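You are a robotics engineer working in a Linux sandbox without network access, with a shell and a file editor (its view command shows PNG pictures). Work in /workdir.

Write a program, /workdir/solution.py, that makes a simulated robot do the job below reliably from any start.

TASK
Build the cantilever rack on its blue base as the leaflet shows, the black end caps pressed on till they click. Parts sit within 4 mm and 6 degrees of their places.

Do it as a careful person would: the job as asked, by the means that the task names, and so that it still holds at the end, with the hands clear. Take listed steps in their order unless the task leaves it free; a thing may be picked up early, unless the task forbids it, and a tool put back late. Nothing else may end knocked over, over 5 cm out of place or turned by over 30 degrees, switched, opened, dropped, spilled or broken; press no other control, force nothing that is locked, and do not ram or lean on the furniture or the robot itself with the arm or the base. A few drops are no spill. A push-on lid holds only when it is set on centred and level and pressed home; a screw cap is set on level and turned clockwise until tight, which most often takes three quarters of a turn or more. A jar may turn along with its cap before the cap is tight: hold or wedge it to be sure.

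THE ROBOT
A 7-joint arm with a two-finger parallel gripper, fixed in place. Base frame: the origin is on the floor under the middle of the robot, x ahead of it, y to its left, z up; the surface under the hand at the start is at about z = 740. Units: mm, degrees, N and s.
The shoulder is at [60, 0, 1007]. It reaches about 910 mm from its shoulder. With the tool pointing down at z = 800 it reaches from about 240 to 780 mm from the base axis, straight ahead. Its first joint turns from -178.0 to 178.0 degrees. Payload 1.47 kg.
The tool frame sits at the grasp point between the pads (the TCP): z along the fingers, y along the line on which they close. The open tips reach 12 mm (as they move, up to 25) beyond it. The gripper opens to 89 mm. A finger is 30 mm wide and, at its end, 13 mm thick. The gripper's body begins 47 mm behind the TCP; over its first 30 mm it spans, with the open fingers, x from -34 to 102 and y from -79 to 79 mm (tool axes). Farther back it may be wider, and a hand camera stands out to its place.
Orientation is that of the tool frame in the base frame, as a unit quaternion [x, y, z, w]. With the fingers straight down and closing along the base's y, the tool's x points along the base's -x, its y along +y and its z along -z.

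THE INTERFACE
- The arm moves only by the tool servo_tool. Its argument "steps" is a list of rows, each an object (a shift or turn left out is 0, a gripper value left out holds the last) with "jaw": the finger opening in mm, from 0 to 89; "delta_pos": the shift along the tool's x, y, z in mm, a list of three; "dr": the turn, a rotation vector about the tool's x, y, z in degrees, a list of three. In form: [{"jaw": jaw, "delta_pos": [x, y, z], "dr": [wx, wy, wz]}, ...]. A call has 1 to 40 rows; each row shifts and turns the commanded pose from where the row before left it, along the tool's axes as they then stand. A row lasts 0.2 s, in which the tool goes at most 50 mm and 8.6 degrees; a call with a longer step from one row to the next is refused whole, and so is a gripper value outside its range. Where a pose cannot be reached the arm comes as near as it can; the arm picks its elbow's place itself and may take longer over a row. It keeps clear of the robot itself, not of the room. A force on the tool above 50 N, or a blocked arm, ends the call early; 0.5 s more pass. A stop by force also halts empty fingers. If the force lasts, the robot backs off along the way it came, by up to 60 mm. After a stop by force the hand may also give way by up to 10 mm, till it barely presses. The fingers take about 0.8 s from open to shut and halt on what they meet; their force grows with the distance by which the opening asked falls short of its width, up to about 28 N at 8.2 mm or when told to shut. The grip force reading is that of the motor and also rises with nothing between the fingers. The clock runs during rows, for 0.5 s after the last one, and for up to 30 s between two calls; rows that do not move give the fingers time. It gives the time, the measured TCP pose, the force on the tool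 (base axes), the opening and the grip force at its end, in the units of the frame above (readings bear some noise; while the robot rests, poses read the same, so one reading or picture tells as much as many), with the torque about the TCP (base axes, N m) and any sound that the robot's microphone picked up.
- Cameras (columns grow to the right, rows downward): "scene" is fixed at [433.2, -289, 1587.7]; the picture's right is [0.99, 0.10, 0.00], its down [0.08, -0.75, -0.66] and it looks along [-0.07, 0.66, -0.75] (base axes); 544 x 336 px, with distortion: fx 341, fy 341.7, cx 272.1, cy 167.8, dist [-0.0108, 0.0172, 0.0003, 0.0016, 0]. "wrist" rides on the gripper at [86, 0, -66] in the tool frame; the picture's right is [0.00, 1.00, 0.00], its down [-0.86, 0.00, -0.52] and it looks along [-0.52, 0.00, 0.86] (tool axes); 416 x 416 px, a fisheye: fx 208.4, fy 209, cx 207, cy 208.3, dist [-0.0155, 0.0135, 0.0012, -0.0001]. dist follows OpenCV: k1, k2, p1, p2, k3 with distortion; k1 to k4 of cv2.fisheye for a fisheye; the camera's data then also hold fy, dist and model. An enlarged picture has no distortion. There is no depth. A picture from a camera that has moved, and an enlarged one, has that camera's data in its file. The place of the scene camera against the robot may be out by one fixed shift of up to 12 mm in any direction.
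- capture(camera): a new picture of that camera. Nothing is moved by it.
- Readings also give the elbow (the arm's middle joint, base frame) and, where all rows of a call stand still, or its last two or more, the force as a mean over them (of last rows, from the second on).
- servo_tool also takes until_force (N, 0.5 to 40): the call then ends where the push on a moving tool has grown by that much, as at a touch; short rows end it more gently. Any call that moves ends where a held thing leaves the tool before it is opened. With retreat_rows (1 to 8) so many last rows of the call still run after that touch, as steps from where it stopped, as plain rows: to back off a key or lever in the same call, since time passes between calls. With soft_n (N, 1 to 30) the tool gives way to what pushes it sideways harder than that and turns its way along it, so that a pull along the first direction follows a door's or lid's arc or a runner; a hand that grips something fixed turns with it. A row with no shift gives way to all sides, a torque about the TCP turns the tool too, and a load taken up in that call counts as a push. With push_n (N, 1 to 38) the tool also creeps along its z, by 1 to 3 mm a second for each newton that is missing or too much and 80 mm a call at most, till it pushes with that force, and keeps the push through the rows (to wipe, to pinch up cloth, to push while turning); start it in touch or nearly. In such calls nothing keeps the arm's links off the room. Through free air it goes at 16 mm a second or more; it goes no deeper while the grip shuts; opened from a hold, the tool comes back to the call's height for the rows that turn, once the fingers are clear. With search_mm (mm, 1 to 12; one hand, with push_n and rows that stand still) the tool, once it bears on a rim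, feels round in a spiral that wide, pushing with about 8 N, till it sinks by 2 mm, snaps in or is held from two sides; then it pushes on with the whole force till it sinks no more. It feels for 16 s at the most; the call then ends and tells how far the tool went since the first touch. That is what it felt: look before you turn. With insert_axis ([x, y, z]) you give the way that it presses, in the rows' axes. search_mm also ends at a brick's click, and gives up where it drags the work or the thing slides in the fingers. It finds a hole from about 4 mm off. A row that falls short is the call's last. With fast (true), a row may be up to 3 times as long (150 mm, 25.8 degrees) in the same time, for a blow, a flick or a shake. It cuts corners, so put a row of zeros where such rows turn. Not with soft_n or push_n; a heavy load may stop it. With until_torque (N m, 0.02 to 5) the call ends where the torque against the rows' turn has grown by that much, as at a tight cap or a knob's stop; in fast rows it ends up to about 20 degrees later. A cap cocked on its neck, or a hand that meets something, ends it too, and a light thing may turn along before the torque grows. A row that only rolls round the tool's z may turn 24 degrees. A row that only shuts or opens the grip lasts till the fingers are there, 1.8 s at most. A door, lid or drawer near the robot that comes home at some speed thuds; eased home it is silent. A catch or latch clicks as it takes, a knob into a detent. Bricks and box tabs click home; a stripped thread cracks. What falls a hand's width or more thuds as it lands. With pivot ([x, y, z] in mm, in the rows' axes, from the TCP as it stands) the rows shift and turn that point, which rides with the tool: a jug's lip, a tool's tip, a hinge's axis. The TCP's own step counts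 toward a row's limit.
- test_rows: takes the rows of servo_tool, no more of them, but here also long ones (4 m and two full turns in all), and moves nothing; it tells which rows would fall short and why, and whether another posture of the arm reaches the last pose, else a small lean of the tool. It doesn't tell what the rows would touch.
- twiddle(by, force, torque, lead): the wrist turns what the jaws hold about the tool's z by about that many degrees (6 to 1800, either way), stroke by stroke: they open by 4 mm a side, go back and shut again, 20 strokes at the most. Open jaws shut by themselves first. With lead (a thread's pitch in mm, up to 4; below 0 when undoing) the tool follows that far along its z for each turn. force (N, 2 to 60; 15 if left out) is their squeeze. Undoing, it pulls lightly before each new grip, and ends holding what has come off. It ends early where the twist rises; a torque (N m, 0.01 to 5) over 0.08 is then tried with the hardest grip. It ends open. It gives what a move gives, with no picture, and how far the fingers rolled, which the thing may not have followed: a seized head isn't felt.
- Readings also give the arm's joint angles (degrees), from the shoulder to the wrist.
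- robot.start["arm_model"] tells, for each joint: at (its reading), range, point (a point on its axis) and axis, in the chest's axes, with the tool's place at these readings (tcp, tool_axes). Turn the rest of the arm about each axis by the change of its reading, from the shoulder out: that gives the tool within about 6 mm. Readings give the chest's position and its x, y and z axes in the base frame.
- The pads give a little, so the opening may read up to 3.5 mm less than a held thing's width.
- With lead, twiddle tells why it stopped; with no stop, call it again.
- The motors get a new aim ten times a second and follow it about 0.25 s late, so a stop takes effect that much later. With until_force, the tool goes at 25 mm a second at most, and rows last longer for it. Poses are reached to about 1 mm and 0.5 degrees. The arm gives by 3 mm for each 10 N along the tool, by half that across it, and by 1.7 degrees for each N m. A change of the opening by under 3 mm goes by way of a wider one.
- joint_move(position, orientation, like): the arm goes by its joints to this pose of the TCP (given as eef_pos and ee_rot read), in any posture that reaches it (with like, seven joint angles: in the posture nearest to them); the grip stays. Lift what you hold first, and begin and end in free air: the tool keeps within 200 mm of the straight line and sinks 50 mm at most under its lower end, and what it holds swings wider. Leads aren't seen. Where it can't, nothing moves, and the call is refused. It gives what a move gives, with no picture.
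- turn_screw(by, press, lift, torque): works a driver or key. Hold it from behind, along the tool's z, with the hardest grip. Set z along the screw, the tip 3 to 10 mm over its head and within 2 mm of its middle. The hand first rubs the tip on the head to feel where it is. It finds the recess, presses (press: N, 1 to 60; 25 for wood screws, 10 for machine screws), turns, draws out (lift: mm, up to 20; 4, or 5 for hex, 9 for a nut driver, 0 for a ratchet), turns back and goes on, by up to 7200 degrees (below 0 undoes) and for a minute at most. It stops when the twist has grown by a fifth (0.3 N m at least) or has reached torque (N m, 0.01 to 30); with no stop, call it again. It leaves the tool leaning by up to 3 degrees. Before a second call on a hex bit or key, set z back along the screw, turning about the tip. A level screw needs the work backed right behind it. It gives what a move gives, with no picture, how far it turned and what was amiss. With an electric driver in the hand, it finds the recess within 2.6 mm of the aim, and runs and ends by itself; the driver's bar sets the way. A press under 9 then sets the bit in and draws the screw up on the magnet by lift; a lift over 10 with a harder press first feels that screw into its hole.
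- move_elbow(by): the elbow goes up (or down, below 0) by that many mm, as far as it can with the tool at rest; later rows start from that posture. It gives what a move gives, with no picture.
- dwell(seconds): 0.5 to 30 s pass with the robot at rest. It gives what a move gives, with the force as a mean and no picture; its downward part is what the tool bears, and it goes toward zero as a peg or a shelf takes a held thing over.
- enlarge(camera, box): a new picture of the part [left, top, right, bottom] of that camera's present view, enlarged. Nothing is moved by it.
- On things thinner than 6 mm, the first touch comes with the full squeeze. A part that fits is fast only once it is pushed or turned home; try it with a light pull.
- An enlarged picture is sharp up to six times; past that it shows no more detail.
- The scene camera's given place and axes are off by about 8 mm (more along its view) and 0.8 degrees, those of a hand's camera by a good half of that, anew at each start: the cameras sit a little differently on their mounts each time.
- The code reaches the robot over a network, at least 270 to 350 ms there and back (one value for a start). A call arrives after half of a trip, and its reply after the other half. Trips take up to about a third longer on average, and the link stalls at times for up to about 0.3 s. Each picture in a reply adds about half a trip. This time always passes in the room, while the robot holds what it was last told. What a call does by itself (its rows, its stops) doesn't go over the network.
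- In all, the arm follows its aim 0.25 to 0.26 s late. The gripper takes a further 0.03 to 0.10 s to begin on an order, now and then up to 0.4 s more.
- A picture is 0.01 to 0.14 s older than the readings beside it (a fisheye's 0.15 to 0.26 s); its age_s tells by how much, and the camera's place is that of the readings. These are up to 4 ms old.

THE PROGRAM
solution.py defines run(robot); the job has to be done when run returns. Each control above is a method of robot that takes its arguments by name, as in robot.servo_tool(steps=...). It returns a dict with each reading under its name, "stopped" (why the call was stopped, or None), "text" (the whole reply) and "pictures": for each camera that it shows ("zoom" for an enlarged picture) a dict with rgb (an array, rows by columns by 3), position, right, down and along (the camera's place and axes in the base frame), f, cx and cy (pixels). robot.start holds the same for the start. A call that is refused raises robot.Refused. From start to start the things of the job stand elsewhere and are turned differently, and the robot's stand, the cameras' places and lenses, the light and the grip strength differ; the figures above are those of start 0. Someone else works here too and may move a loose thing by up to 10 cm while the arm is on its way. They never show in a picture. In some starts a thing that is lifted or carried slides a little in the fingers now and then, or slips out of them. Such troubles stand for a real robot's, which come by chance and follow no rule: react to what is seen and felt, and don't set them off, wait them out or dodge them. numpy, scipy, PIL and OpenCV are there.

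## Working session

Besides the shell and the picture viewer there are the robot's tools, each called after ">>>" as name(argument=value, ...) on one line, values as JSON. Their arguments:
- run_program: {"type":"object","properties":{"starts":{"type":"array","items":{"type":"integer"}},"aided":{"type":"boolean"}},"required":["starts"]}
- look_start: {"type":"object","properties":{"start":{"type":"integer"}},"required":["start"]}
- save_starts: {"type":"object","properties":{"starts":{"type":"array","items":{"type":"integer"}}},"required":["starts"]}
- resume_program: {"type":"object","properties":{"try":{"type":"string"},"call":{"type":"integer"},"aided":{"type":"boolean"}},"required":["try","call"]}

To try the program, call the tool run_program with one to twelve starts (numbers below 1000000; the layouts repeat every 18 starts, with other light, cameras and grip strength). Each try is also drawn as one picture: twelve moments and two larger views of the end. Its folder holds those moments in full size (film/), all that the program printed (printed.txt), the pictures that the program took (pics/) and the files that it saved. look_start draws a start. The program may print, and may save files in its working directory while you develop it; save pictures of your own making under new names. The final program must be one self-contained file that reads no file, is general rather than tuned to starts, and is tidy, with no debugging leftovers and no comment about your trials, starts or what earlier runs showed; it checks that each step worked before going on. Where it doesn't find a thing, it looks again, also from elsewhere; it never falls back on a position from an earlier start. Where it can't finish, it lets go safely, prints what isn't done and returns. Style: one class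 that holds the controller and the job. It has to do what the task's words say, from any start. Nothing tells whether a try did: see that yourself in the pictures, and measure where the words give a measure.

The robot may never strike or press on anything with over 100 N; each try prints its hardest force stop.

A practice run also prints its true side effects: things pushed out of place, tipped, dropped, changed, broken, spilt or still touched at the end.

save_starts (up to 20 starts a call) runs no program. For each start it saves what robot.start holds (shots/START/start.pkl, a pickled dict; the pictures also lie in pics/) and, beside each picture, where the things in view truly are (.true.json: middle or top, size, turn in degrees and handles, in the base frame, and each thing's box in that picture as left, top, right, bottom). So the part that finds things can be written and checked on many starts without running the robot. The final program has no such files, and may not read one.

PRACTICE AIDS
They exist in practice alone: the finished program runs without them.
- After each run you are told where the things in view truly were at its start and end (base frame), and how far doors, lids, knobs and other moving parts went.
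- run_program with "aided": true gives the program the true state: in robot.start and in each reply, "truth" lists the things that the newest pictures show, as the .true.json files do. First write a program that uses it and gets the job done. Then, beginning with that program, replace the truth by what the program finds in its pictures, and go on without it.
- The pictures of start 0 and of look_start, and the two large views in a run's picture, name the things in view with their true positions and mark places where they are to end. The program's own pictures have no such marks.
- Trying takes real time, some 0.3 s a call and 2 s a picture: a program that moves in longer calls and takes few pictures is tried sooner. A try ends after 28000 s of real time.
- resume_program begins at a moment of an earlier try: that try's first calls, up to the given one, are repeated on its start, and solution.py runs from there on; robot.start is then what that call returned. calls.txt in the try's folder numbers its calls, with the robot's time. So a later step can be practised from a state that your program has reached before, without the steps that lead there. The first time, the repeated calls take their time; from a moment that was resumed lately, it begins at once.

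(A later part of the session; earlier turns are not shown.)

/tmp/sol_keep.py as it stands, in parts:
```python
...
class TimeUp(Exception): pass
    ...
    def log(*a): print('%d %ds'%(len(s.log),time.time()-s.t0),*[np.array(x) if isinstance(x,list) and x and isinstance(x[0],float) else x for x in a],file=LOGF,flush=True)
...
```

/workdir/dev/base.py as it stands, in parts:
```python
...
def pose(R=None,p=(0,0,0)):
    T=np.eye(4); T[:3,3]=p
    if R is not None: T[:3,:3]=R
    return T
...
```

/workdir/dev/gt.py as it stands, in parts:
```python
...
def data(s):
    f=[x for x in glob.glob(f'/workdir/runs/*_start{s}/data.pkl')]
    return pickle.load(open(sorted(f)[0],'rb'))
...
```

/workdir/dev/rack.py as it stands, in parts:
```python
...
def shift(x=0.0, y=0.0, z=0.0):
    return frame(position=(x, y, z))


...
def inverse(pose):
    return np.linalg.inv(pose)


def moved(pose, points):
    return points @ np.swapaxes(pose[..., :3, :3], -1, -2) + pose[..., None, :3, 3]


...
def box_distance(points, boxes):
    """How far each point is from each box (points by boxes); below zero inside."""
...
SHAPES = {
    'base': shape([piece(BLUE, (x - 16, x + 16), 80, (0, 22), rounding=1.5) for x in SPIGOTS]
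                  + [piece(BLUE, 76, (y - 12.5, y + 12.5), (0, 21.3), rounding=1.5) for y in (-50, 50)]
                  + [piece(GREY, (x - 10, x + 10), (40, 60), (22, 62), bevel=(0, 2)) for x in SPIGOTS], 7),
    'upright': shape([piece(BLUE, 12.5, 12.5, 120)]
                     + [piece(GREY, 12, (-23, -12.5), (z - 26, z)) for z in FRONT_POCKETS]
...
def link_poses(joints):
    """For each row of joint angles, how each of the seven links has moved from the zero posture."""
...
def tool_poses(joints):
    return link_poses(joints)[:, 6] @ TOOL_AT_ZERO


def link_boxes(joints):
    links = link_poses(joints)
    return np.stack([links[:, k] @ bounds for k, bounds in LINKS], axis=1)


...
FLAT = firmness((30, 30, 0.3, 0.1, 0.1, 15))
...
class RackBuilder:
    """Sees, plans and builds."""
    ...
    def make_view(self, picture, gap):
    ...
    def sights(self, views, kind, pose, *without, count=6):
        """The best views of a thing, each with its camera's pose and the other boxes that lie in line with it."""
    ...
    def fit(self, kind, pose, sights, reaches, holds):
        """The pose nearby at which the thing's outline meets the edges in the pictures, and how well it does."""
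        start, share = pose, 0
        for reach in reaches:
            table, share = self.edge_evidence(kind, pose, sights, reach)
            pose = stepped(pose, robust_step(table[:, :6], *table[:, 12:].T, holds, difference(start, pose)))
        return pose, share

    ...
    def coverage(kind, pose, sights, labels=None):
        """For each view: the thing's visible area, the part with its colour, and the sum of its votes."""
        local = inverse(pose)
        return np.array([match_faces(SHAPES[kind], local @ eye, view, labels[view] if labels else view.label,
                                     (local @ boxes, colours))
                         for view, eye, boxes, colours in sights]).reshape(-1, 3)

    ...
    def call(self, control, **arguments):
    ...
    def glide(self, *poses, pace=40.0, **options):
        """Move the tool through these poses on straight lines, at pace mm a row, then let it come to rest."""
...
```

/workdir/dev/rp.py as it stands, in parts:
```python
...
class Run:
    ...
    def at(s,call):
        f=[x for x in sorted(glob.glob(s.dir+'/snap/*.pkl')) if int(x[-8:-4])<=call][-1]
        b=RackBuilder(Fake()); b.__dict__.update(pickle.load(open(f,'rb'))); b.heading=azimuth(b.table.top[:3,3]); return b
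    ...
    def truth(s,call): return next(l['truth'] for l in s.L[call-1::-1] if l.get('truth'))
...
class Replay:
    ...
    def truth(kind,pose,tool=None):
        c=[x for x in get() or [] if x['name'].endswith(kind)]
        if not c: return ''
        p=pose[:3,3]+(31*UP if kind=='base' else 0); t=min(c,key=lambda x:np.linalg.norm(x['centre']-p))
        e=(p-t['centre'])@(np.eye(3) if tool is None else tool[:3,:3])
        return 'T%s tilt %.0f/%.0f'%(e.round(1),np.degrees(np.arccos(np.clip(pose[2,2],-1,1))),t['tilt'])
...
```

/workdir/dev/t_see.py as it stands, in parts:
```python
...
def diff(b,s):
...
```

View /tmp/m.png

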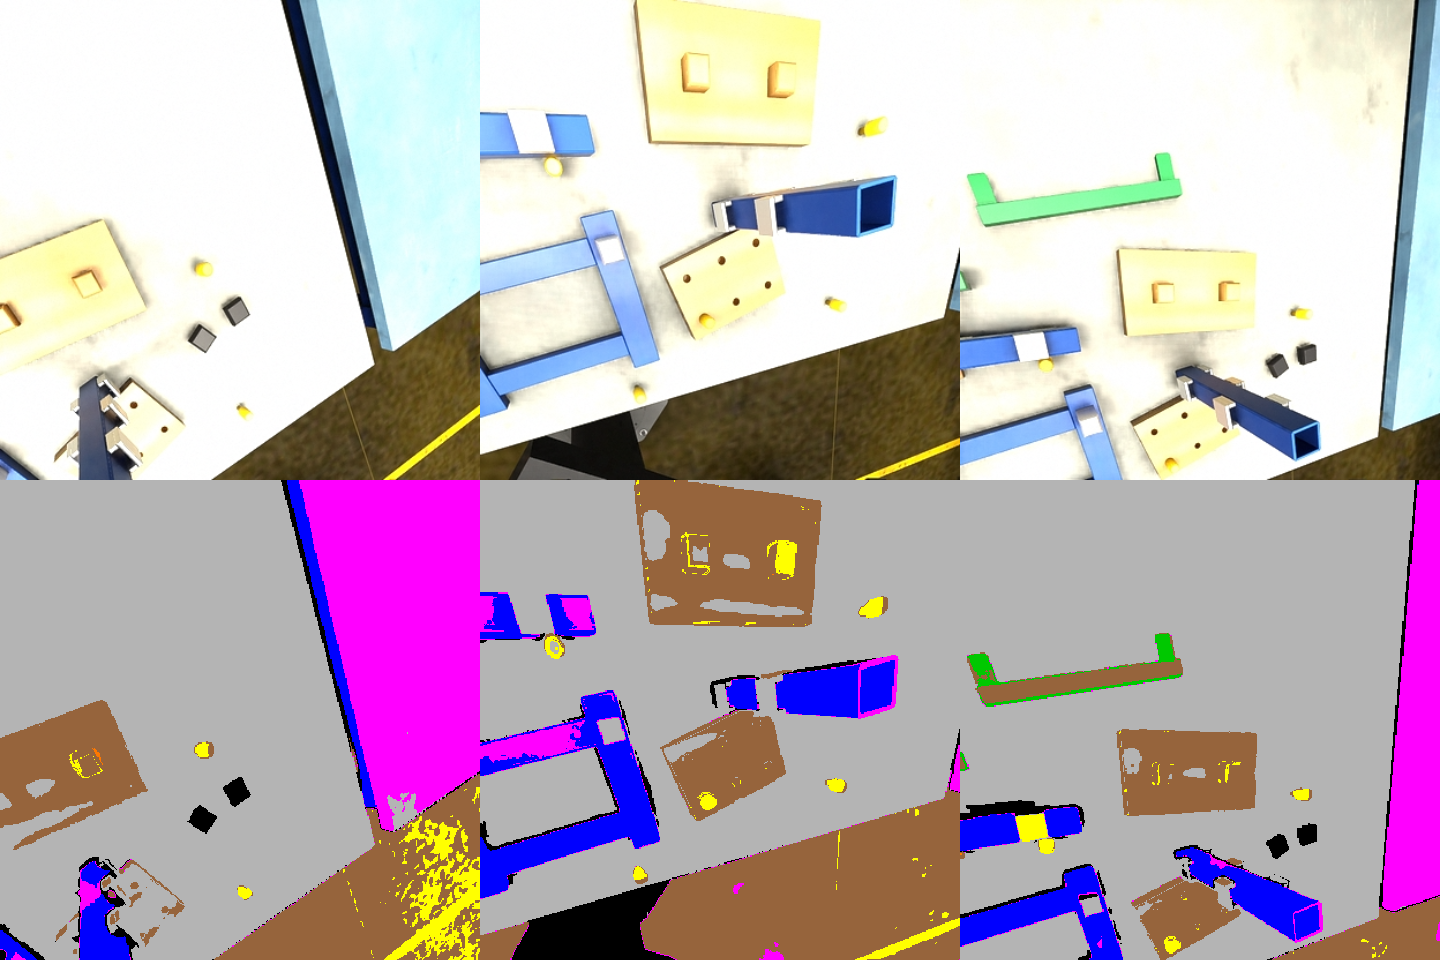

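```bash
cd /workdir/dev; export OMP_NUM_THREADS=1 OPENBLAS_NUM_THREADS=1; cat > /tmp/q4.py <<'EOF'
import sys; sys.path.insert(0,'/workdir/dev')
from rp import *
rows=[]
for name in ['043_start617','038_start602','043_start616']:
    r=Run(name); last=None
    for k,l in enumerate(r.L):
        if l['call']=='joint_move' and 'joint angles' in l and last is not None and r.L[k-1]['call']=='joint_move' and 'joint angles' in r.L[k-1]:
            d=np.abs(np.array(l['joint angles'])-last['joint angles']); 
        if l['call']=='joint_move' and 'joint angles' in l and last is not None:
            j0=np.array(last['joint angles']); j1=np.array(l['joint angles'])
            P=tool_poses(j0+np.linspace(0,1,21)[:,None]*(j1-j0))[:,:3,3]
            rows.append((name,k+1,l['time']-last['time'],np.abs(j1-j0),np.linalg.norm(np.diff(P,axis=0),axis=1).sum(),r.L[k-1]['call'],any('leant' in x for x in l),j0,j1))
        if 'joint angles' in l: last=l
    for k,l in enumerate(r.L):
        if any('leant' in x for x in l) and l['call']=='joint_move': print(name,k+1,[x for x in l if 'leant' in x]); print(open(r.dir+'/calls.txt').read().split('\n')[k-2:k+2])
A=[x for x in rows if x[5]=='joint_move']
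import itertools
for x in sorted(A,key=lambda x:x[3].max())[::12]: print(x[0][-3:],x[1],round(x[2],1),x[3].round(),round(x[4]))
print()
for x in rows:
    if x[6]: print(x[:3],x[3].round(),round(x[4]),x[5],x[7],x[8])
EOF
python3 /tmp/q4.py
```

```text
043_start617 602 ['the wrist leant on something, up to 23 N']
['600 1084.8 s dwell', '601 1085.2 s enlarge', '602 1090.6 s joint_move', '603 1092.6 s joint_move']
038_start602 754 ['the wrist leant on something, up to 4 N']
['752 1360.4 s joint_move', '753 1364.7 s joint_move', '754 1366.0 s dwell', '755 1366.4 s enlarge']
617 666 1.1 [0. 2. 0. 0. 0. 1. 1.] 16
617 218 1.3 [0. 3. 0. 8. 2. 3. 4.] 36
616 183 1.3 [ 4.  1.  3. 11.  8.  9. 11.] 85
617 679 1.3 [ 6.  3. 14. 12. 13.  5.  1.] 118
616 279 1.3 [ 0. 11.  2.  6.  4.  3. 16.] 81
617 207 2.2 [ 9.  8.  3. 19.  8. 18. 14.] 114
617 1722 2.2 [ 1. 18. 22. 10.  7. 16.  5.] 252
616 1060 1.5 [ 4. 14.  5. 14. 10. 24.  6.] 208
617 1706 2.3 [16. 16.  5. 25.  1.  9. 21.] 206
617 1147 1.7 [ 8. 25.  2. 20. 27. 22.  2.] 132
616 1046 1.7 [ 5. 13.  1. 11.  0. 24. 29.] 207
616 435 1.8 [20. 19.  0.  3. 20. 32. 21.] 397
616 848 1.7 [35. 14.  1. 18.  1.  4. 14.] 275
617 1623 1.9 [22. 30. 22. 14.  3. 38. 38.] 341
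616 524 1.8 [ 0. 11.  0.  3. 40. 16.  0.] 122
602 100 1.9 [31.  4.  0.  2. 43.  6. 20.] 217
602 908 2.0 [45.  6. 13.  6. 42.  0. 22.] 183
617 603 2.0 [ 9. 32.  3. 48.  4. 17.  1.] 140
602 885 2.0 [ 7.  2.  4. 30.  5. 25. 51.] 226
617 1326 2.2 [ 9. 42.  4.  6. 48. 28. 55.] 190
616 147 2.2 [24. 25.  6. 29. 22. 29. 59.] 270
602 245 2.2 [25. 24.  8. 13.  2. 11. 64.] 158
616 110 3.2 [ 0. 41.  2. 12. 69.  9. 40.] 609
616 656 2.5 [31. 18.  5. 25. 13. 29. 76.] 358
616 159 2.7 [18. 43. 11. 40. 84.  7. 59.] 269
616 1045 2.7 [ 5.  4.  1.  2.  0.  2. 88.] 75
602 441 2.7 [40. 19.  6. 22. 20. 14. 92.] 202
617 541 3.1 [  3.  32.   1.  43.  10.  13. 106.] 117
617 1831 3.3 [  3.  15.   7.  26.  28.  25. 114.] 89
617 1345 3.7 [ 15.  14.  36.  36.  94.  25. 131.] 257
617 1964 4.1 [ 15.  27.  18.   3.   4.  31. 156.] 216

('043_start617', 602, 5.7999999999999545) [ 59.   2.   6.  30.  15.  81. 140.] 649 enlarge [24.4 54.9  1.6 65.8 -0.8 29.3 -1.6] [ 83.7  57.1  -4.   35.5 -16.2 110.6 138.6]
('038_start602', 754, 4.2999999999999545) [ 38.  12.   9.  33.  38.  37. 167.] 671 joint_move [ 39.1  41.2  -9.9  39.2 -11.9  74.5 -27.9] [  1.   53.7  -1.1  71.8 -50.3 111.6 138.9]
```

```bash
cd /workdir/dev; export OMP_NUM_THREADS=1 OPENBLAS_NUM_THREADS=1; cat > /tmp/q5.py <<'EOF'
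import sys; sys.path.insert(0,'/workdir/dev')
from rp import *
import os
def ups(truth): return [x for x in truth or [] if x['name'].endswith('upright') and abs(x['centre'][2]-882)<2]
def one(name):
    r=Run(name); last=None; U=[]; out=[]
    for k,l in enumerate(r.L):
        if l['call']=='joint_move' and 'joint angles' in l and last is not None and U:
            j0=np.array(last['joint angles']); j1=np.array(l['joint angles'])
            S=np.linspace(0,1,41); J=j0+S[:,None]*(j1-j0); B=link_boxes(J); Lp=link_poses(J)
            tops=np.array([np.r_[u[:2],z] for u in U for z in (1002,)])
            best=None
            for i in range(len(S)):
                d=box_distance(tops,B[i][2:]); a,c=np.unravel_index(d.argmin(),d.shape)
                if best is None or d.min()<best[0]: best=(d.min(),i,a,c)
            d,i,a,c=best; lean=any('leant' in x for x in l)
            if d<62 or lean: out.append((name[-3:],k+1,round(d),round(S[i],2),c+2,moved(inverse(Lp[i,4]),tops[a:a+1])[0].round(),moved(inverse(Lp[i,5]),tops[a:a+1])[0].round(),(j1-j0).round(),'LEAN'*lean))
        if 'joint angles' in l: last=l
        u=ups(l.get('truth'))
        if len(u)>=len(U) and u: U=[np.array(x['centre']) for x in u]
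    return out
if __name__=='__main__':
    from multiprocessing import Pool
    names=[os.path.basename(os.path.dirname(d)) for d in sorted(glob.glob('/workdir/runs/0[34][378]_*/data.pkl')) if '033' not in d]
    print(len(names))
    with Pool(2) as p: R=sum(p.map(one,names,1),[])
    pickle.dump(R,open('/tmp/R.pkl','wb'))
    print(len(R))
    for x in R:
        if x[-1]: print(*x)
    print()
    for x in sorted([x for x in R if 0.1<x[3]<0.9],key=lambda x:x[2])[:40]: print(*x)
EOF
time python3 /tmp/q5.py
```

```text
36
423
602 754 44 0.75 4 [  83.  109. 1596.] [  70.  109. 1699.] [-38.  12.   9.  33. -38.  37. 167.] LEAN
617 602 51 0.4 4 [ 127.   78. 1611.] [ 106.   78. 1709.] [ 59.   2.  -6. -30. -15.  81. 140.] LEAN

621 555 30 0.43 5 [ 102.   58. 1710.] [  48.   58. 1737.] [-66.  -8.  -2.  27.  -6. -20.  13.] 
322 381 33 0.4 4 [  93.   80. 1712.] [  55.   80. 1730.] [ -24.   -9.   -1.   13.   -5.   -3. -128.] 
314 1103 34 0.48 5 [  19.   59. 1811.] [-115.   59. 1720.] [ -24.   14.    4.  -10.   80.    3. -100.] 
301 828 34 0.58 3 [ 112.   -6. 1632.] [  88.   -6. 1700.] [ 26.   3.   1.  -3. -83. -11. -75.] 
310 222 35 0.62 5 [ 126.  -39. 1691.] [  46.  -39. 1745.] [-24.  37.  -1. -36.  50.  -3.  68.] 
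312 345 35 0.28 2 [  22.   95. 1515.] [ 161.   95. 1616.] [ 20.   8.  -0. -21.   5.  63. -89.] 
605 384 35 0.5 3 [ 113. -115. 1635.] [  63. -115. 1715.] [-30.  17.  -2. -18.  20. -17.  36.] 
301 356 36 0.6 3 [ -32. -133. 1697.] [ -24. -133. 1579.] [  4.  -2.  -4. -14. -41. -10.  26.] 
611 563 36 0.6 4 [  90.   94. 1706.] [  -1.   94. 1718.] [-34.   2.  -8.   1.  44.   2. -60.] 
616 317 36 0.73 3 [ 114.  -61. 1656.] [  88.  -61. 1703.] [-16.   8.  -2.   4.  62. -14. -32.] 
310 577 37 0.38 3 [  89. -143. 1605.] [  75. -143. 1695.] [-23.   6. -11. -25.   8.  11.  13.] 
603 400 37 0.55 4 [ 112.   80. 1638.] [  67.   80. 1713.] [-65.  -9.  -6.  15.  11.   4.  21.] 
606 326 37 0.43 3 [ -22. -142. 1599.] [  54. -142. 1574.] [  7.   3. -14. -22. -25.   4.  66.] 
617 230 37 0.85 4 [  97.   94. 1700.] [  37.   94. 1727.] [-23.  34. -16. -46.   3.  -4.  91.] 
301 659 38 0.75 4 [ 107.   85. 1702.] [  79.   85. 1724.] [-16. -18. -33.  -5.  53.   8. -50.] 
315 721 38 0.15 3 [  86. -146. 1615.] [  77. -146. 1683.] [ 23. -12.   0.  37.  25. -16. -87.] 
316 511 38 0.28 3 [ 116.  -68. 1593.] [ 112.  -68. 1698.] [-22.  -2.   7.   4.  47.  -2. -71.] 
606 314 38 0.25 3 [ -46. -115. 1686.] [ -28. -115. 1576.] [  -2.   27.    2.   12.   -1.   -1. -140.] 
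606 394 38 0.6 5 [ -77.   63. 1749.] [-119.   63. 1634.] [  5.   5.   6. -18.  59.  14.  50.] 
620 378 38 0.38 5 [  12.   53. 1797.] [-122.   53. 1649.] [  4.  -8.   1.  38. -26.  -7.  30.] 
310 236 39 0.65 4 [  97.   99. 1580.] [ 115.   99. 1680.] [-10.  -9.  -2.  25. -63. -12.  -2.] 
616 209 39 0.6 5 [   1.   65. 1793.] [-119.   65. 1640.] [ -10.    4.   -8.   24.   47.   26. -121.] 
616 221 39 0.28 5 [  28.  -73. 1791.] [-113.  -73. 1653.] [ -5.  53. -10. -74. -62.   8. 124.] 
616 523 39 0.25 3 [ 117.  -46. 1642.] [ 101.  -46. 1691.] [ 20.   6.   0. -20. -97.   5. -40.] 
315 501 40 0.62 3 [  96. -141. 1699.] [  31. -141. 1725.] [-38.  -9.  -4.  -8.   0.  10.  30.] 
606 327 40 0.18 3 [ 108. -136. 1617.] [  86. -136. 1700.] [ -4. -19. -28.  19. -36. -16.  99.] 
616 320 40 0.3 3 [ 118.  -38. 1637.] [ 106.  -38. 1687.] [ 16.   6.  -0. -15. -89.   2.  79.] 
606 310 41 0.32 3 [ -43. -129. 1655.] [   6. -129. 1569.] [  4. -13.   4. -37. -44.   9. 137.] 
314 306 42 0.62 5 [ -25.   70. 1790.] [-119.   70. 1682.] [ -9.  30.  -2. -58.  99.  39.   2.] 
318 699 42 0.12 5 [-125.   61. 1675.] [-124.   61. 1606.] [ -1. -11.   4.   2.  73.  10.  -8.] 
614 448 42 0.3 5 [ 136.   56. 1656.] [  66.   56. 1739.] [-30. -13.  -1.  24.  -7.  -2. -77.] 
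616 550 42 0.4 3 [ 120.  -22. 1597.] [ 130.  -22. 1658.] [-24. -19.   2.  17. 102.   3.  69.] 
619 423 42 0.45 5 [ 133.   57. 1677.] [  62.   57. 1743.] [ 24.  20.  10. -30.   1.  10. -60.] 
310 186 44 0.52 4 [ -24.  108. 1616.] [  41.  108. 1578.] [ -36.   -1.   18.   37. -122.  -12.   43.] 
310 237 44 0.18 4 [ -26.  106. 1598.] [  48.  106. 1568.] [-12.  -9.   2.  24. -66. -10.  -2.] 
310 578 44 0.22 3 [ 117. -129. 1600.] [  72. -129. 1727.] [-17.  18.  -8.  -4.  -0.  -4. -15.] 
318 675 44 0.5 3 [  85. -152. 1639.] [  58. -152. 1687.] [-11.  17. -13. -49.  -4.  13.  33.] 
318 676 44 0.3 3 [ 119. -122. 1653.] [  60. -122. 1723.] [-34.  -4. -27.  25.  29. -25. -16.] 
322 450 44 0.25 3 [ 122.  -98. 1665.] [  57.  -98. 1730.] [-13.  -0.  27.   8. -47. -11. -45.] 
301 915 44 0.88 5 [ -79.  -91. 1717.] [ -91.  -91. 1589.] [ 36.   4.   6.  45.  12. -32. -39.] 
real	0m7.031s
user	0m9.669s
sys	0m1.909s
```

```bash
cd /workdir/dev; cat > /workdir/solution.py <<'EOF'
import sys; sys.path.insert(0,'/workdir/dev')
from rack import *
def run(robot):
    b=RackBuilder(robot)
    b.glide(shift(z=100)@b.tool)
    A=np.array([24.4,54.9-22,1.6,65.8,-0.8,29.3,-1.6]); B=np.array([82.25,57.16-22,0.05,35.3,-19,111,139.5])
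    def jm(g):
        p=tool_poses(g[None])[0]
        r=b.call('joint_move',position=p[:3,3].tolist(),like=g.tolist(),orientation=Rotation.from_matrix(p[:3,:3]).as_quat().tolist())
        print(r['time'],r['joint angles'],[k for k in r if 'leant' in k])
    jm(B); jm(A); jm(B); jm(A); jm(B)
EOF
```

```text
(no output)
```

>>> run_program(starts=[617], aided=true)

```text
start 617: the program ran to its end; ended at 23 s after 6 calls; force stops 0; side effects: none; picture: runs/044_start617/film.png
truly, at the start (base frame, mm): blue rack base middle [336.0, 367.0, 771.0], turned -91.0 degrees; blue upright middle [428.0, 635.0, 860.0], turned 1.0 degrees; blue upright middle [749.0, 502.0, 860.0], turned 69.0 degrees; orange arm middle [-74.0, 309.0, 758.0], turned -7.0 degrees; yellow stop pin middle [472.0, 675.0, 759.0], turned 102.0 degrees; orange arm middle [-12.0, 581.0, 750.0], turned 3.0 degrees; yellow stop pin middle [779.0, 344.0, 759.0], turned -98.0 degrees; orange arm middle [177.0, 540.0, 750.0], turned -2.0 degrees; yellow stop pin middle [439.0, 527.0, 759.0], turned -67.0 degrees; orange arm middle [-138.0, 383.0, 750.0], turned 84.0 degrees; yellow stop pin middle [477.0, 336.0, 759.0], turned -120.0 degrees; orange arm middle [40.0, 498.0, 774.0], turned -7.0 degrees; yellow stop pin middle [460.0, 414.0, 759.0], turned 92.0 degrees; orange arm middle [-54.0, 490.0, 758.0], turned -90.0 degrees; yellow stop pin middle [691.0, 291.0, 759.0], turned 162.0 degrees; green back tie middle [309.0, 516.0, 762.0], turned 3.0 degrees
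truly, at the end (base frame, mm): blue rack base middle [336.0, 367.0, 771.0], turned -91.0 degrees; blue upright middle [428.0, 635.0, 860.0], turned 1.0 degrees; blue upright middle [749.0, 502.0, 860.0], turned 69.0 degrees; orange arm middle [-74.0, 309.0, 758.0], turned -7.0 degrees; yellow stop pin middle [472.0, 675.0, 759.0], turned 102.0 degrees; orange arm middle [-12.0, 581.0, 750.0], turned 3.0 degrees; yellow stop pin middle [779.0, 344.0, 759.0], turned -98.0 degrees; orange arm middle [177.0, 540.0, 750.0], turned -2.0 degrees; yellow stop pin middle [439.0, 527.0, 759.0], turned -67.0 degrees; orange arm middle [-138.0, 383.0, 750.0], turned 84.0 degrees; yellow stop pin middle [477.0, 336.0, 759.0], turned -120.0 degrees; orange arm middle [40.0, 498.0, 774.0], turned -7.0 degrees; yellow stop pin middle [460.0, 414.0, 759.0], turned 92.0 degrees; orange arm middle [-54.0, 490.0, 758.0], turned -90.0 degrees; yellow stop pin middle [691.0, 291.0, 759.0], turned 162.0 degrees; green back tie middle [309.0, 516.0, 762.0], turned 3.0 degrees
7.5 [83.4, 35.6, -3.0, 34.5, -17.1, 111.3, 138.9] []
11.2 [23.2, 32.8, 3.3, 66.0, -2.5, 29.2, -0.7] []
15.1 [83.3, 34.4, -2.7, 36.6, -17.2, 110.1, 139.4] []
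19.0 [23.5, 33.0, 2.9, 65.5, -1.7, 29.6, -1.4] []
22.8 [83.4, 35.9, -2.8, 34.0, -17.4, 111.5, 138.7] []
```

```bash
cd /workdir/dev; ls ../runs/044_start617/film; cat ../runs/044_start617/pics/000_scene.json; cat ../runs/044_start617/calls.txt
```

```text
00_0s.png
01_0s.png
02_8s.png
03_8s.png
04_8s.png
05_15s.png
06_15s.png
07_23s.png
08_23s.png
09_23s.png
10_23s.png
11_23s.png
{"position": [1069.3, -169.6, 1794.1], "right": [0.6595, 0.7517, 0.0], "down": [0.5466, -0.4796, -0.6864], "along": [-0.516, 0.4527, -0.7272], "f": 440.6, "cx": 272.1, "cy": 167.8, "fy": 441.5, "dist": [-0.0108, 0.0172, 0.0003, 0.0016, 0], "model": "radial", "age_s": 0.1}1 1.5 s servo_tool
2 7.5 s joint_move
3 11.2 s joint_move
4 15.1 s joint_move
5 19.0 s joint_move
6 22.8 s joint_move
```

View /workdir/runs/044_start617/film.png

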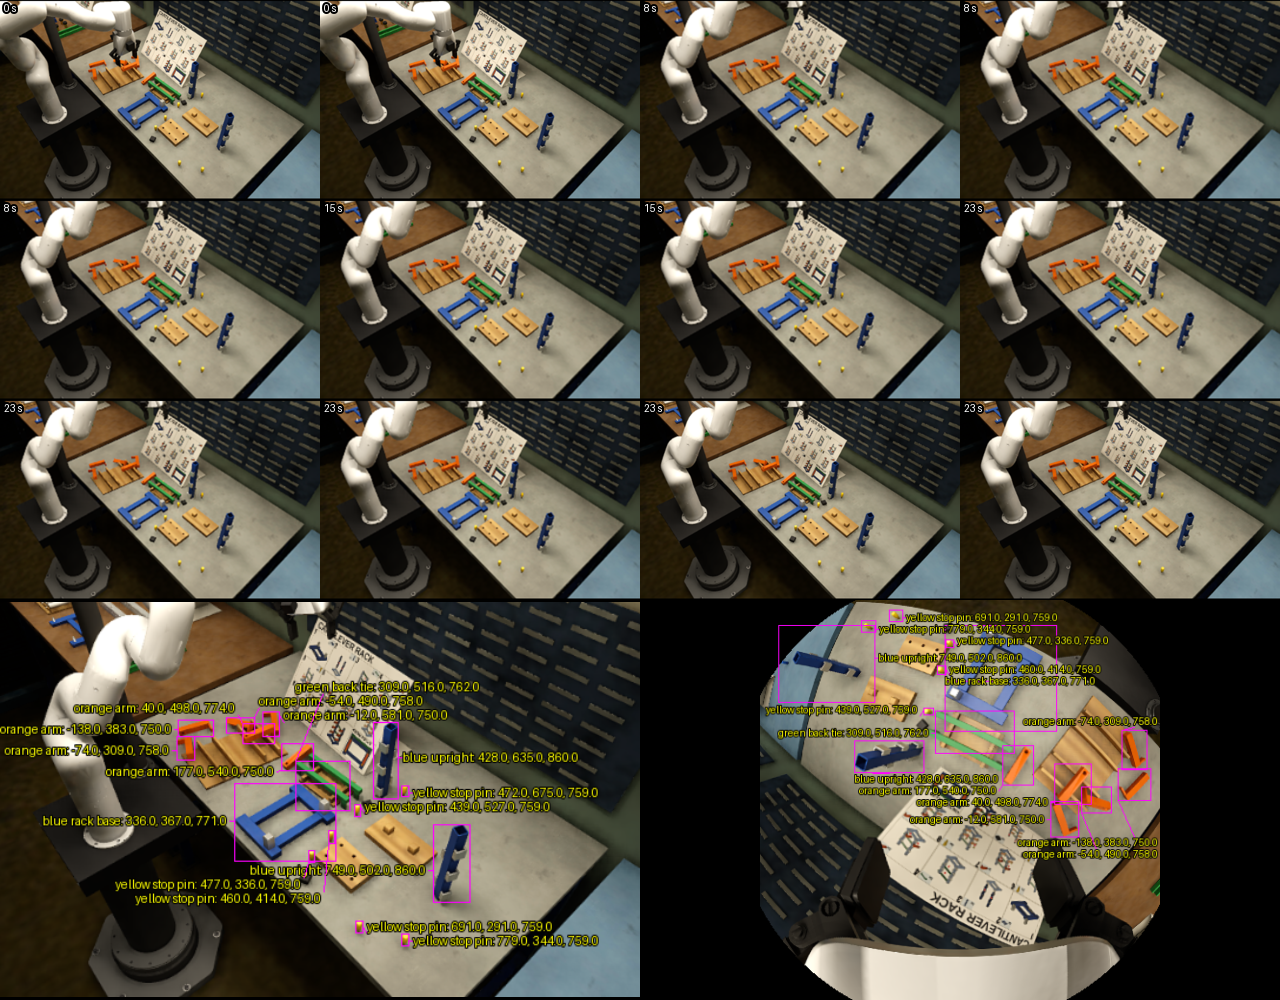

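```bash
cd /workdir/dev; ./lr.sh 043_start617 2070 2135 140; ./lr.sh 043_start617 1756 1845 140; sed -n 50,86p src/g_see.py; sed -n 22,46p src/i_plan.py; sed -n 71,90p src/i_plan.py; sed -n 202,214p src/i_plan.py; sed -n 1,16p src/g_see.py
```

```text
2070 3172s stock [] [('cap', array([266., 513., 1004]), ''), ('cap', array([404., 401., 1005]), '')]
2070 3172s errand pin [126.8 487 761.2]
2070 3177s plan pin 1.8 [127 487 761] [2 4 -21] [-0.1 -0.1 1] [49 31 40 115 -38 53 -152] 
2077 3185s confirm pin [0.6 -0.6 1.3 -0.7 0.9 -0] 0.58 [0.8 0.5] T[-0.4 0.5 0.1] tilt 157/156
2079 3187s trim 1 [-0.3 -0.3 0.7] [-0.1 -0.1 0]
2080 3188s took [0.4 0.1 -0.7 -0.1 -0.1 0] 14.3 27.6
2084 3193s shares far [0.9 -0.5 0.1 -2.2] 0.36 0.09 cov 0.99>0.99
2084 3193s grip pin [0.2 -0.4 0.7 -1.3] 0.28 0.33 0.10 T[0.3 0.1 -1.3] tilt 157/160 G[-2 0 22]
2088 3200s grip pin [-0.7 -0.5 1.4 0.1] 0.38 0.44 0.22 T[-0.7 0.5 -1.1] tilt 157/161 G[-1 -0 21]
2090 3203s down [0.7 0.7 -0.9 0 0.2 0.1] [0.8 0.3 0.1]
2101 3210s search [-102.6 516 759.6] []
2101 3210s errand pin [-110.5 517.5 759.1]
2101 3211s plan pin 12.3 [-111 517 759] [-4 0 -13] [0.5 0 0.9] [83 44 20 91 12 64 -132] 
2108 3215s confirm pin [1.1 0.1 -2.1 -0.4 0.7 0] 0.76 [1 0.9] T[0.5 -0.9 2.1] tilt 180/180
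2108 3216s holder arm holder 0.0 0.0 False [-0 0]
2110 3218s trim 1 [-0 0 0.1] [-0 0 -0.4]
2111 3218s took [0 0 -0.1 -0 0 -0.4] 14.1 28.1
2115 3222s grip pin [-1.7 -0.3 1.8 -1] 0.70 0.78 0.05 T[1.8 -0.4 -2] tilt 180/180 G[-5 0 15]
2118 3225s grip pin [-0.3 -0.5 0.6 -1.1] 0.68 0.78 0.21 T[1.2 -0 -2.5] tilt 180/180 G[-4 0 16]
2120 3228s down [-0.4 0.1 -2.2 -0.3 0.2 0.2] [0.8 0.2 0.1]
2131 3236s search [-101.8 516.3 759] []
2131 3236s errand pin [-103.1 516.5 758.3]
2131 3237s plan pin 12.6 [-103 517 758] [-4 0 -13] [0.5 0 0.9] [80 31 20 116 35 36 -112] 
1756 2765s inspect [-0.2 0.1 0 0 0 0.1] 0.53 True T[-0.1 0.3 0.2] tilt 0/0
1756 2765s bearer upright [-0.9 -0.5 0 0.3 -0.4 -0] 0.78 T[-0.1 -0.9 -0] tilt 1/1
1756 2765s bearer upright [-0.1 0.9 -0.1 -0.3 -0.1 0.1] 0.79 T[-0.5 -0.1 0.2] tilt 1/1
1756 2765s seated cap [0.4 0.6 0.2 -0.2 0.2 0] 0.59 [0.8 0.9 0.8] 
1756 2765s seated cap [-0.8 0.1 -0.3 0 -0.1 0] 0.79 [0.8 0.8 0.8] 
1756 2765s seated pin [0.5 -0.2 -0.7 0.1 0.2 0] 0.59 [0.7 0.6 0.8] T[-0.4 0.3 0.5] tilt 1/1
1756 2765s seated pin [-0.3 0.6 -0.1 -0.2 -0.1 0] 0.58 [0.5 0.7 0.6] T[-0.8 0.3 0.2] tilt 1/1
1756 2765s seated arm [-1 0.6 -0.7 0.8 -0.2 -0.7] 0.81 [1 1 0.9] T[-0.7 0.1 -0.3] tilt 2/1
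1756 2765s seated arm [-1.5 0 -0.4 0.9 -0.8 -0.3] 0.86 [1 1 1] T[-0.8 0.3 -0.1] tilt 2/1
1756 2765s seated pin [0 -0 -0 -0 0 0] 0.0 [0 0 0] T?
1767 2774s bearer arm [-0.1 -0 -0.2 0.5 0.1 -0.1] 0.91 T[-0.5 -0.3 0.2] tilt 1/1
1767 2774s examine pin [0 0 0 -0 0 0] 0.0 False T?
1767 2774s seated pin [-0.3 -0.1 -0.3 0 -0.1 -0] 0.59 [0.5 0.8 0.7] T[-1.1 0.1 0.5] tilt 1/1
1767 2774s seated arm [-0.4 0.3 -0.8 0.6 -0 -0.2] 0.96 [1 1 1] T[-0.6 0.2 -0.4] tilt 1/1
1767 2774s seated arm [-0.9 -0.2 -0.4 0.4 -0.4 -0.1] 0.91 [1 1 1] T[-1.3 -0.3 -0.1] tilt 1/1
1767 2774s seated pin [0.2 -0 -0.1 0 0.1 -0] 0.62 [0.6 0.6 0] T[-0.3 -0.3 0.8] tilt 1/1
1767 2774s seated pin [0 0 -0 -0 -0 -0] 0.0 [0 0 0] T[2.9 11.8 36.9] tilt 1/43
1779 2784s bearer arm [0.3 0.1 0.4 -0.2 0.1 0.1] 0.04 T[-0 3.1 8.7] tilt 1/37
1779 2784s examine pin [-0.7 -1.5 5 -0 0 -0] 0.0 False T[1.5 11 41.8] tilt 1/43
1779 2784s seated arm [-0.6 0.3 -0.8 0.4 -0.2 -0.2] 0.96 [0.9 1 0.9] T[-0.8 -0 -0.4] tilt 1/1
1779 2784s seated arm [-0.3 0.2 0 -0.1 -0.1 -0.2] 0.07 [0.7 0.9 0.4] T[-0.4 3.5 8.3] tilt 1/37
1792 2795s bearer upright [-0.8 -0.5 -0.3 -0 -0.3 -0.1] 0.69 T[-1.1 -0.8 -0.3] tilt 1/1
1792 2795s examine arm [4.9 0.9 -3.6 21.2 -3 21.8] 0.18 False T[3.4 0.6 4.4] tilt 22/37
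1792 2795s seated tie [-0 0.3 0.2 -0.1 0.2 -0.2] 0.86 [0.9 0.9 0.9] T[-0.5 0.4 -0.1] tilt 1/1
1792 2795s seated tie [-0.1 -0.1 0.2 0.1 -0.1 0] 0.87 [1 0.8 0.8] T?
1792 2795s seated upright [0 -1.4 0 0.8 -0.2 0.3] 0.8 [0.9 0.8 0.8] T[-0.5 -0.1 0.1] tilt 1/1
1792 2795s seated upright [0.7 -1.3 -0.4 0.6 0.2 -0.2] 0.79 [0.8 0.9 0.8] T[-0.4 -0.8 -0.3] tilt 1/1
1802 2805s search [227.1 468.1 798] []
1811 2812s search [202.9 437.8 823.9] []
1820 2820s search [341.5 323 901.3] []
1820 2823s errand arm [226.8 464.9 790.1]
1820 2840s plan pin 31.0 [199 422 785] [-2 0 28] [0.3 0 -1] [75 4 -0 148 -112 21 -52] 
1828 2856s confirm pin [0.3 3.1 0.8 19.1 -1 0.1] 0.73 [0.9 0.9] T[-0.4 -0.9 0.2] tilt 42/43
1828 2856s plan pin 31.7 [200 425 787] [0 0 24] [0 0 -1] [72 5 -0 146 -142 16 -26] 
1838 2865s confirm pin [-0.2 -0.1 -0.3 0.7 0.8 0] 0.71 [0.9 0.8] T[-0.5 -0.8 -0] tilt 43/43
1840 2868s trim 1 [-0.5 -0.1 -0.2] [-0.1 0.2 0.1]
1841 2869s took [0.4 0.4 -0.1 -0.1 0.2 0.1] 14.0 28.1
1843 2877s STUCK the pin slipped out of the fingers
        return result

    @staticmethod
    def edge_evidence(kind, pose, sights, reach):
        """Rows for the thing's pose and the camera's mount, offsets, weights, scales, and the share that fits."""
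        local = inverse(pose)
        table, fitting, total = [np.zeros((0, 15))], 0, 0
        for view, eye, boxes, colours in sights:
            eye = local @ eye
            others = local @ boxes, colours
            points, out, offset, found, grain, clear = match_edges(SHAPES[kind], eye, view, reach, others)
            fitting += clear @ (found & (np.abs(offset) < 0.5 + 0.7 * grain))
            total += clear.sum()
            points, out, offset, grain, clear = (array[found] for array in (points, out, offset, grain, clear))
            seen = (points - eye[:3, 3]) @ eye[:3, :3]
            variance = (0.4 * grain) ** 2 + (0.001 * seen[:, 2]) ** 2 + 0.02
            weight = clear ** 2 * min(1, 25 / max(len(points), 1)) / variance
            table.append(np.c_[edge_rows(points, out), -edge_rows(seen, out @ eye[:3, :3]), offset, weight,
                               np.maximum(reach / 5, 0.15 + 0.4 * grain)])
        return np.vstack(table), fitting / (total + 5)

    def fit(self, kind, pose, sights, reaches, holds):
        """The pose nearby at which the thing's outline meets the edges in the pictures, and how well it does."""
        start, share = pose, 0
        for reach in reaches:
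            table, share = self.edge_evidence(kind, pose, sights, reach)
            pose = stepped(pose, robust_step(table[:, :6], *table[:, 12:].T, holds, difference(start, pose)))
        return pose, share

    @staticmethod
    def coverage(kind, pose, sights, labels=None):
        """For each view: the thing's visible area, the part with its colour, and the sum of its votes."""
        local = inverse(pose)
        return np.array([match_faces(SHAPES[kind], local @ eye, view, labels[view] if labels else view.label,
                                     (local @ boxes, colours))
                         for view, eye, boxes, colours in sights]).reshape(-1, 3)


    def sources(self, thing, awkward):
        """The sites at which a part can be taken as it lies and lifted straight up.

        The awkward ones are lifted aslant, or have the hand askew, so that the closing fingers turn the part.
        """
        kind, pose = thing.kind, thing.pose
        cost = 2 * thing.tries + 25 * (not self.is_clear(kind, pose, WAY_DOWN, -3, thing))
        if kind == 'pin' and abs(pose[2, 2]) < 0.8:
            pose = pose @ turn(z=np.degrees(np.arctan2(pose[2, 1], pose[2, 0])))
        ways = [(WAY_DOWN, cost)]
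        if awkward:
            slanted = [moved(turn(z=heading) @ turn(y=lean), WAY_DOWN)
                       for heading in range(0, 360, 45) for lean in (25, 50)]
            ways += [(way, 2 * thing.tries + 3) for way in slanted if self.is_clear(kind, pose, way, -1.5, thing)]
        sites = [self.site(pose @ same, price, way, thing)
                 for way, price in ways for same in SYMMETRIES.get(kind, [turn()])]
        spine = pose @ SPINES[kind][0]
        if awkward and abs(spine[2, 2]) < 0.8:
            reach = int(SHAPES[kind].reach / 35)
            for step, angle in product(range(-reach, reach + 1), (-40, -20, 20, 40)):
                middle = spine[:3, 3] + 28 * step * spine[:3, 2]
                turned = shift(*middle) @ turn(z=angle) @ shift(*-middle) @ pose
                sites.append(self.site(turned, cost + 4 + abs(angle) / 4, thing=thing, askew=abs(angle)))
        return sites

    def stations(self, kind, count=5, rests=None):
        """Sites at which a part can be set down: the roomiest few spots for each way to rest and each heading."""
        form, grid = SHAPES[kind], self.table.cells[::2, ::2]
        spots, solid = grid.reshape(-1, 3), np.concatenate([self.obstacles()] + self.uneven)
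        merit = self.roominess(spots, min(form.reach, 70))
        room = np.minimum(box_distance(spots, solid).min(1), self.inset(spots) - 20)
        room, sites = np.float32(np.where(radius(spots) < 820, room, 0)).reshape(grid.shape[:2]), []
        for (rest, cost), heading in product(rests or RESTS[kind], range(0, 360, 30)):
            pose = turn(z=self.heading + heading + 7 * self.surveys) @ rest
            pose[2, 3] -= moved(pose, form.vertices)[:, 2].min()
            footprint = np.zeros((25, 25), np.uint8)
            footprint[tuple(np.rint(moved(pose, form.edge)[:, :2] / (2 * CELL) + 12).astype(int).T)] = 1
            cramp = np.maximum(25 - cv2.erode(room, footprint).ravel(), 0)
            lack = np.where(cramp < 17, (merit.max() - merit) / 20, np.inf)
            for _ in range(count):
                k = np.argmin(lack + cramp / 5)
                if np.isfinite(lack[k]):
                    sites.append(self.site(shift(*spots[k]) @ pose, cost + min(lack[k], 4) + cramp[k] / 5))
                lack[np.linalg.norm(spots - spots[k], axis=1) < 100] = np.inf

    def plan_from(self, things, stations, goals):
        """A plan for one of these loose parts; an awkward one only if there is no other."""
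        for awkward in (False, True) if things else ():
            move = self.plan(things[0].kind, [site for thing in things for site in self.sources(thing, awkward)],
                             stations, goals)
            if move:
                return move
        return None

    def plan_aside(self, thing):
        """A plan for taking a part to a free spot."""
        return self.plan_from([thing], [], self.stations(thing.kind) + self.drops(thing)) or self.plan_snatch(thing)
    # ------------------------------------------------------------ seeing

    def add(self, kind, pose):
        self.things.append(Record(kind=kind, pose=pose, slot=None, tries=0, judged=False, stays=False,
                                  askew=False, unsure=False))
        return self.things[-1]

    def all_of(self, kind):
        return [thing for thing in self.things if thing.kind == kind]

    def scenery(self, *without):
        """The boxes of all known things but these, and their colours."""
        things = [thing for thing in self.things if thing not in without]
        return (np.concatenate([np.zeros((0, 4, 4))] + [t.pose @ SHAPES[t.kind].boxes for t in things]),
                np.concatenate([np.zeros(0, int)] + [SHAPES[t.kind].colours for t in things]))
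```

```bash
cd /workdir/dev; export OMP_NUM_THREADS=1 OPENBLAS_NUM_THREADS=1; cat > /tmp/q6.py <<'EOF'
import sys; sys.path.insert(0,'/workdir/dev')
from rp import *
import os
def one(name):
    r=Run(name); out=[]
    if not glob.glob(r.dir+'/snap/*.pkl'): return out
    for l in open(r.dir+'/log.txt'):
        if ' search ' in l:
            c=int(l.split()[0])
            try: b=r.at(c)
            except Exception: continue
            V=[b.make_view(p,p['gap']) for p in [p for p in r.P if p['call']<=c][-3:]]
            base=b.steps[0][0].part
            S=b.sights(V,'base',base.pose,base); A=b.coverage('base',base.pose,S)
            sh=b.fit('base',base.pose,S,(3,2),FLAT)[1]
            T=[x for x in r.truth(c) if x['name'].endswith('base')]
            e=np.linalg.norm(T[0]['centre'][:2]-base.pose[:2,3]) if T else -1
            out.append((name[-3:],c,np.sort(A[:,0]/SHAPES['base'].area.sum()).round(2),round(A[:,1].sum()/(A[:,0].sum()+1),2),round(sh,2),round(e,1)))
    return out
if __name__=='__main__':
    from multiprocessing import Pool
    names=[os.path.basename(os.path.dirname(d)) for d in sorted(glob.glob('/workdir/runs/0[34][38]_*/data.pkl')) if '033' not in d]
    with Pool(2) as p: R=sum(p.map(one,names,1),[])
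    print(len(R))
    W=[x for x in R if (x[2]>0.06).sum()>1]; print(len(W), np.percentile([x[4] for x in W if x[5]<3],[0,5,25,50]))
    for x in sorted(W,key=lambda x:x[4])[:45]: print(*x)
    print([x for x in R if x[5]>5 and x not in W][:0], sum(x[5]>5 for x in R), sum(x[5]>5 for x in W))
EOF
sed -i 's/print(\[x for x in R if x\[5\]>5 and x not in W\]\[:0\], /print(/' /tmp/q6.py; time python3 /tmp/q6.py
```

```text
111
61 [0.58 0.6  0.65 0.69]
617 1144 [0.06 0.08 0.1 ] 0.24 0.01 37.6
617 1167 [0.06 0.07 0.11] 0.24 0.01 37.6
617 1264 [0.09 0.12 0.19] 0.35 0.01 37.6
617 1391 [0.08 0.09 0.18] 0.19 0.01 62.6
617 747 [0.04 0.07 0.08] 0.34 0.02 32.6
617 779 [0.09 0.1  0.14] 0.4 0.02 32.6
617 889 [0.09 0.1  0.11] 0.32 0.02 34.6
617 1060 [0.07 0.09 0.1 ] 0.26 0.02 33.6
617 1122 [0.07 0.08 0.12] 0.27 0.02 33.6
617 1190 [0.06 0.07 0.11] 0.24 0.02 37.6
617 694 [0.08 0.09 0.15] 0.52 0.03 30.4
617 931 [0.11 0.15 0.19] 0.38 0.03 33.6
617 940 [0.11 0.13 0.19] 0.38 0.03 33.6
617 1247 [0.15 0.16 0.19] 0.34 0.03 37.6
617 1334 [0.11 0.13 0.19] 0.43 0.03 41.0
617 1400 [0.14 0.16 0.2 ] 0.24 0.03 62.6
617 671 [0.05 0.08 0.09] 0.41 0.04 30.4
617 725 [0.04 0.08 0.12] 0.51 0.04 30.6
617 913 [0.08 0.09 0.11] 0.19 0.04 33.6
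617 1091 [0.09 0.17 0.17] 0.39 0.04 33.6
617 639 [0.11 0.14 0.19] 0.39 0.05 30.4
617 922 [0.1 0.1 0.2] 0.38 0.05 33.6
617 1376 [0.12 0.12 0.2 ] 0.29 0.05 41.0
617 1409 [0.14 0.14 0.19] 0.27 0.05 62.6
614 168 [0.12 0.12 0.14] 1.0 0.58 1.2
614 130 [0.12 0.13 0.14] 1.0 0.59 1.2
617 183 [0.2  0.22 0.23] 0.99 0.6 0.2
617 1802 [0.08 0.14 0.16] 0.96 0.6 0.1
609 565 [0.12 0.14 0.15] 0.96 0.62 1.0
614 203 [0.12 0.13 0.14] 1.0 0.64 1.2
617 1456 [0.15 0.16 0.17] 0.97 0.64 0.1
314 165 [0.17 0.21 0.21] 0.99 0.65 0.8
314 268 [0.11 0.16 0.19] 0.98 0.65 0.8
614 187 [0.15 0.17 0.21] 1.0 0.65 1.2
620 734 [0.03 0.08 0.14] 0.84 0.65 0.6
617 1820 [0.08 0.14 0.16] 0.96 0.66 0.1
602 195 [0.17 0.22 0.22] 0.99 0.67 1.4
617 588 [0.08 0.1  0.11] 0.93 0.67 0.4
314 203 [0.21 0.21 0.22] 1.0 0.68 0.8
617 1855 [0.08 0.11 0.17] 0.96 0.68 0.1
617 1938 [0.06 0.1  0.13] 0.96 0.68 0.1
619 589 [0.1  0.13] 0.87 0.68 0.6
604 1113 [0.11 0.12 0.17] 0.9 0.69 1.0
604 1147 [0.11 0.12 0.17] 0.91 0.69 1.0
613 132 [0.2  0.2  0.23] 1.0 0.7 0.5
26 24
real	0m11.179s
user	0m15.529s
sys	0m1.772s
```

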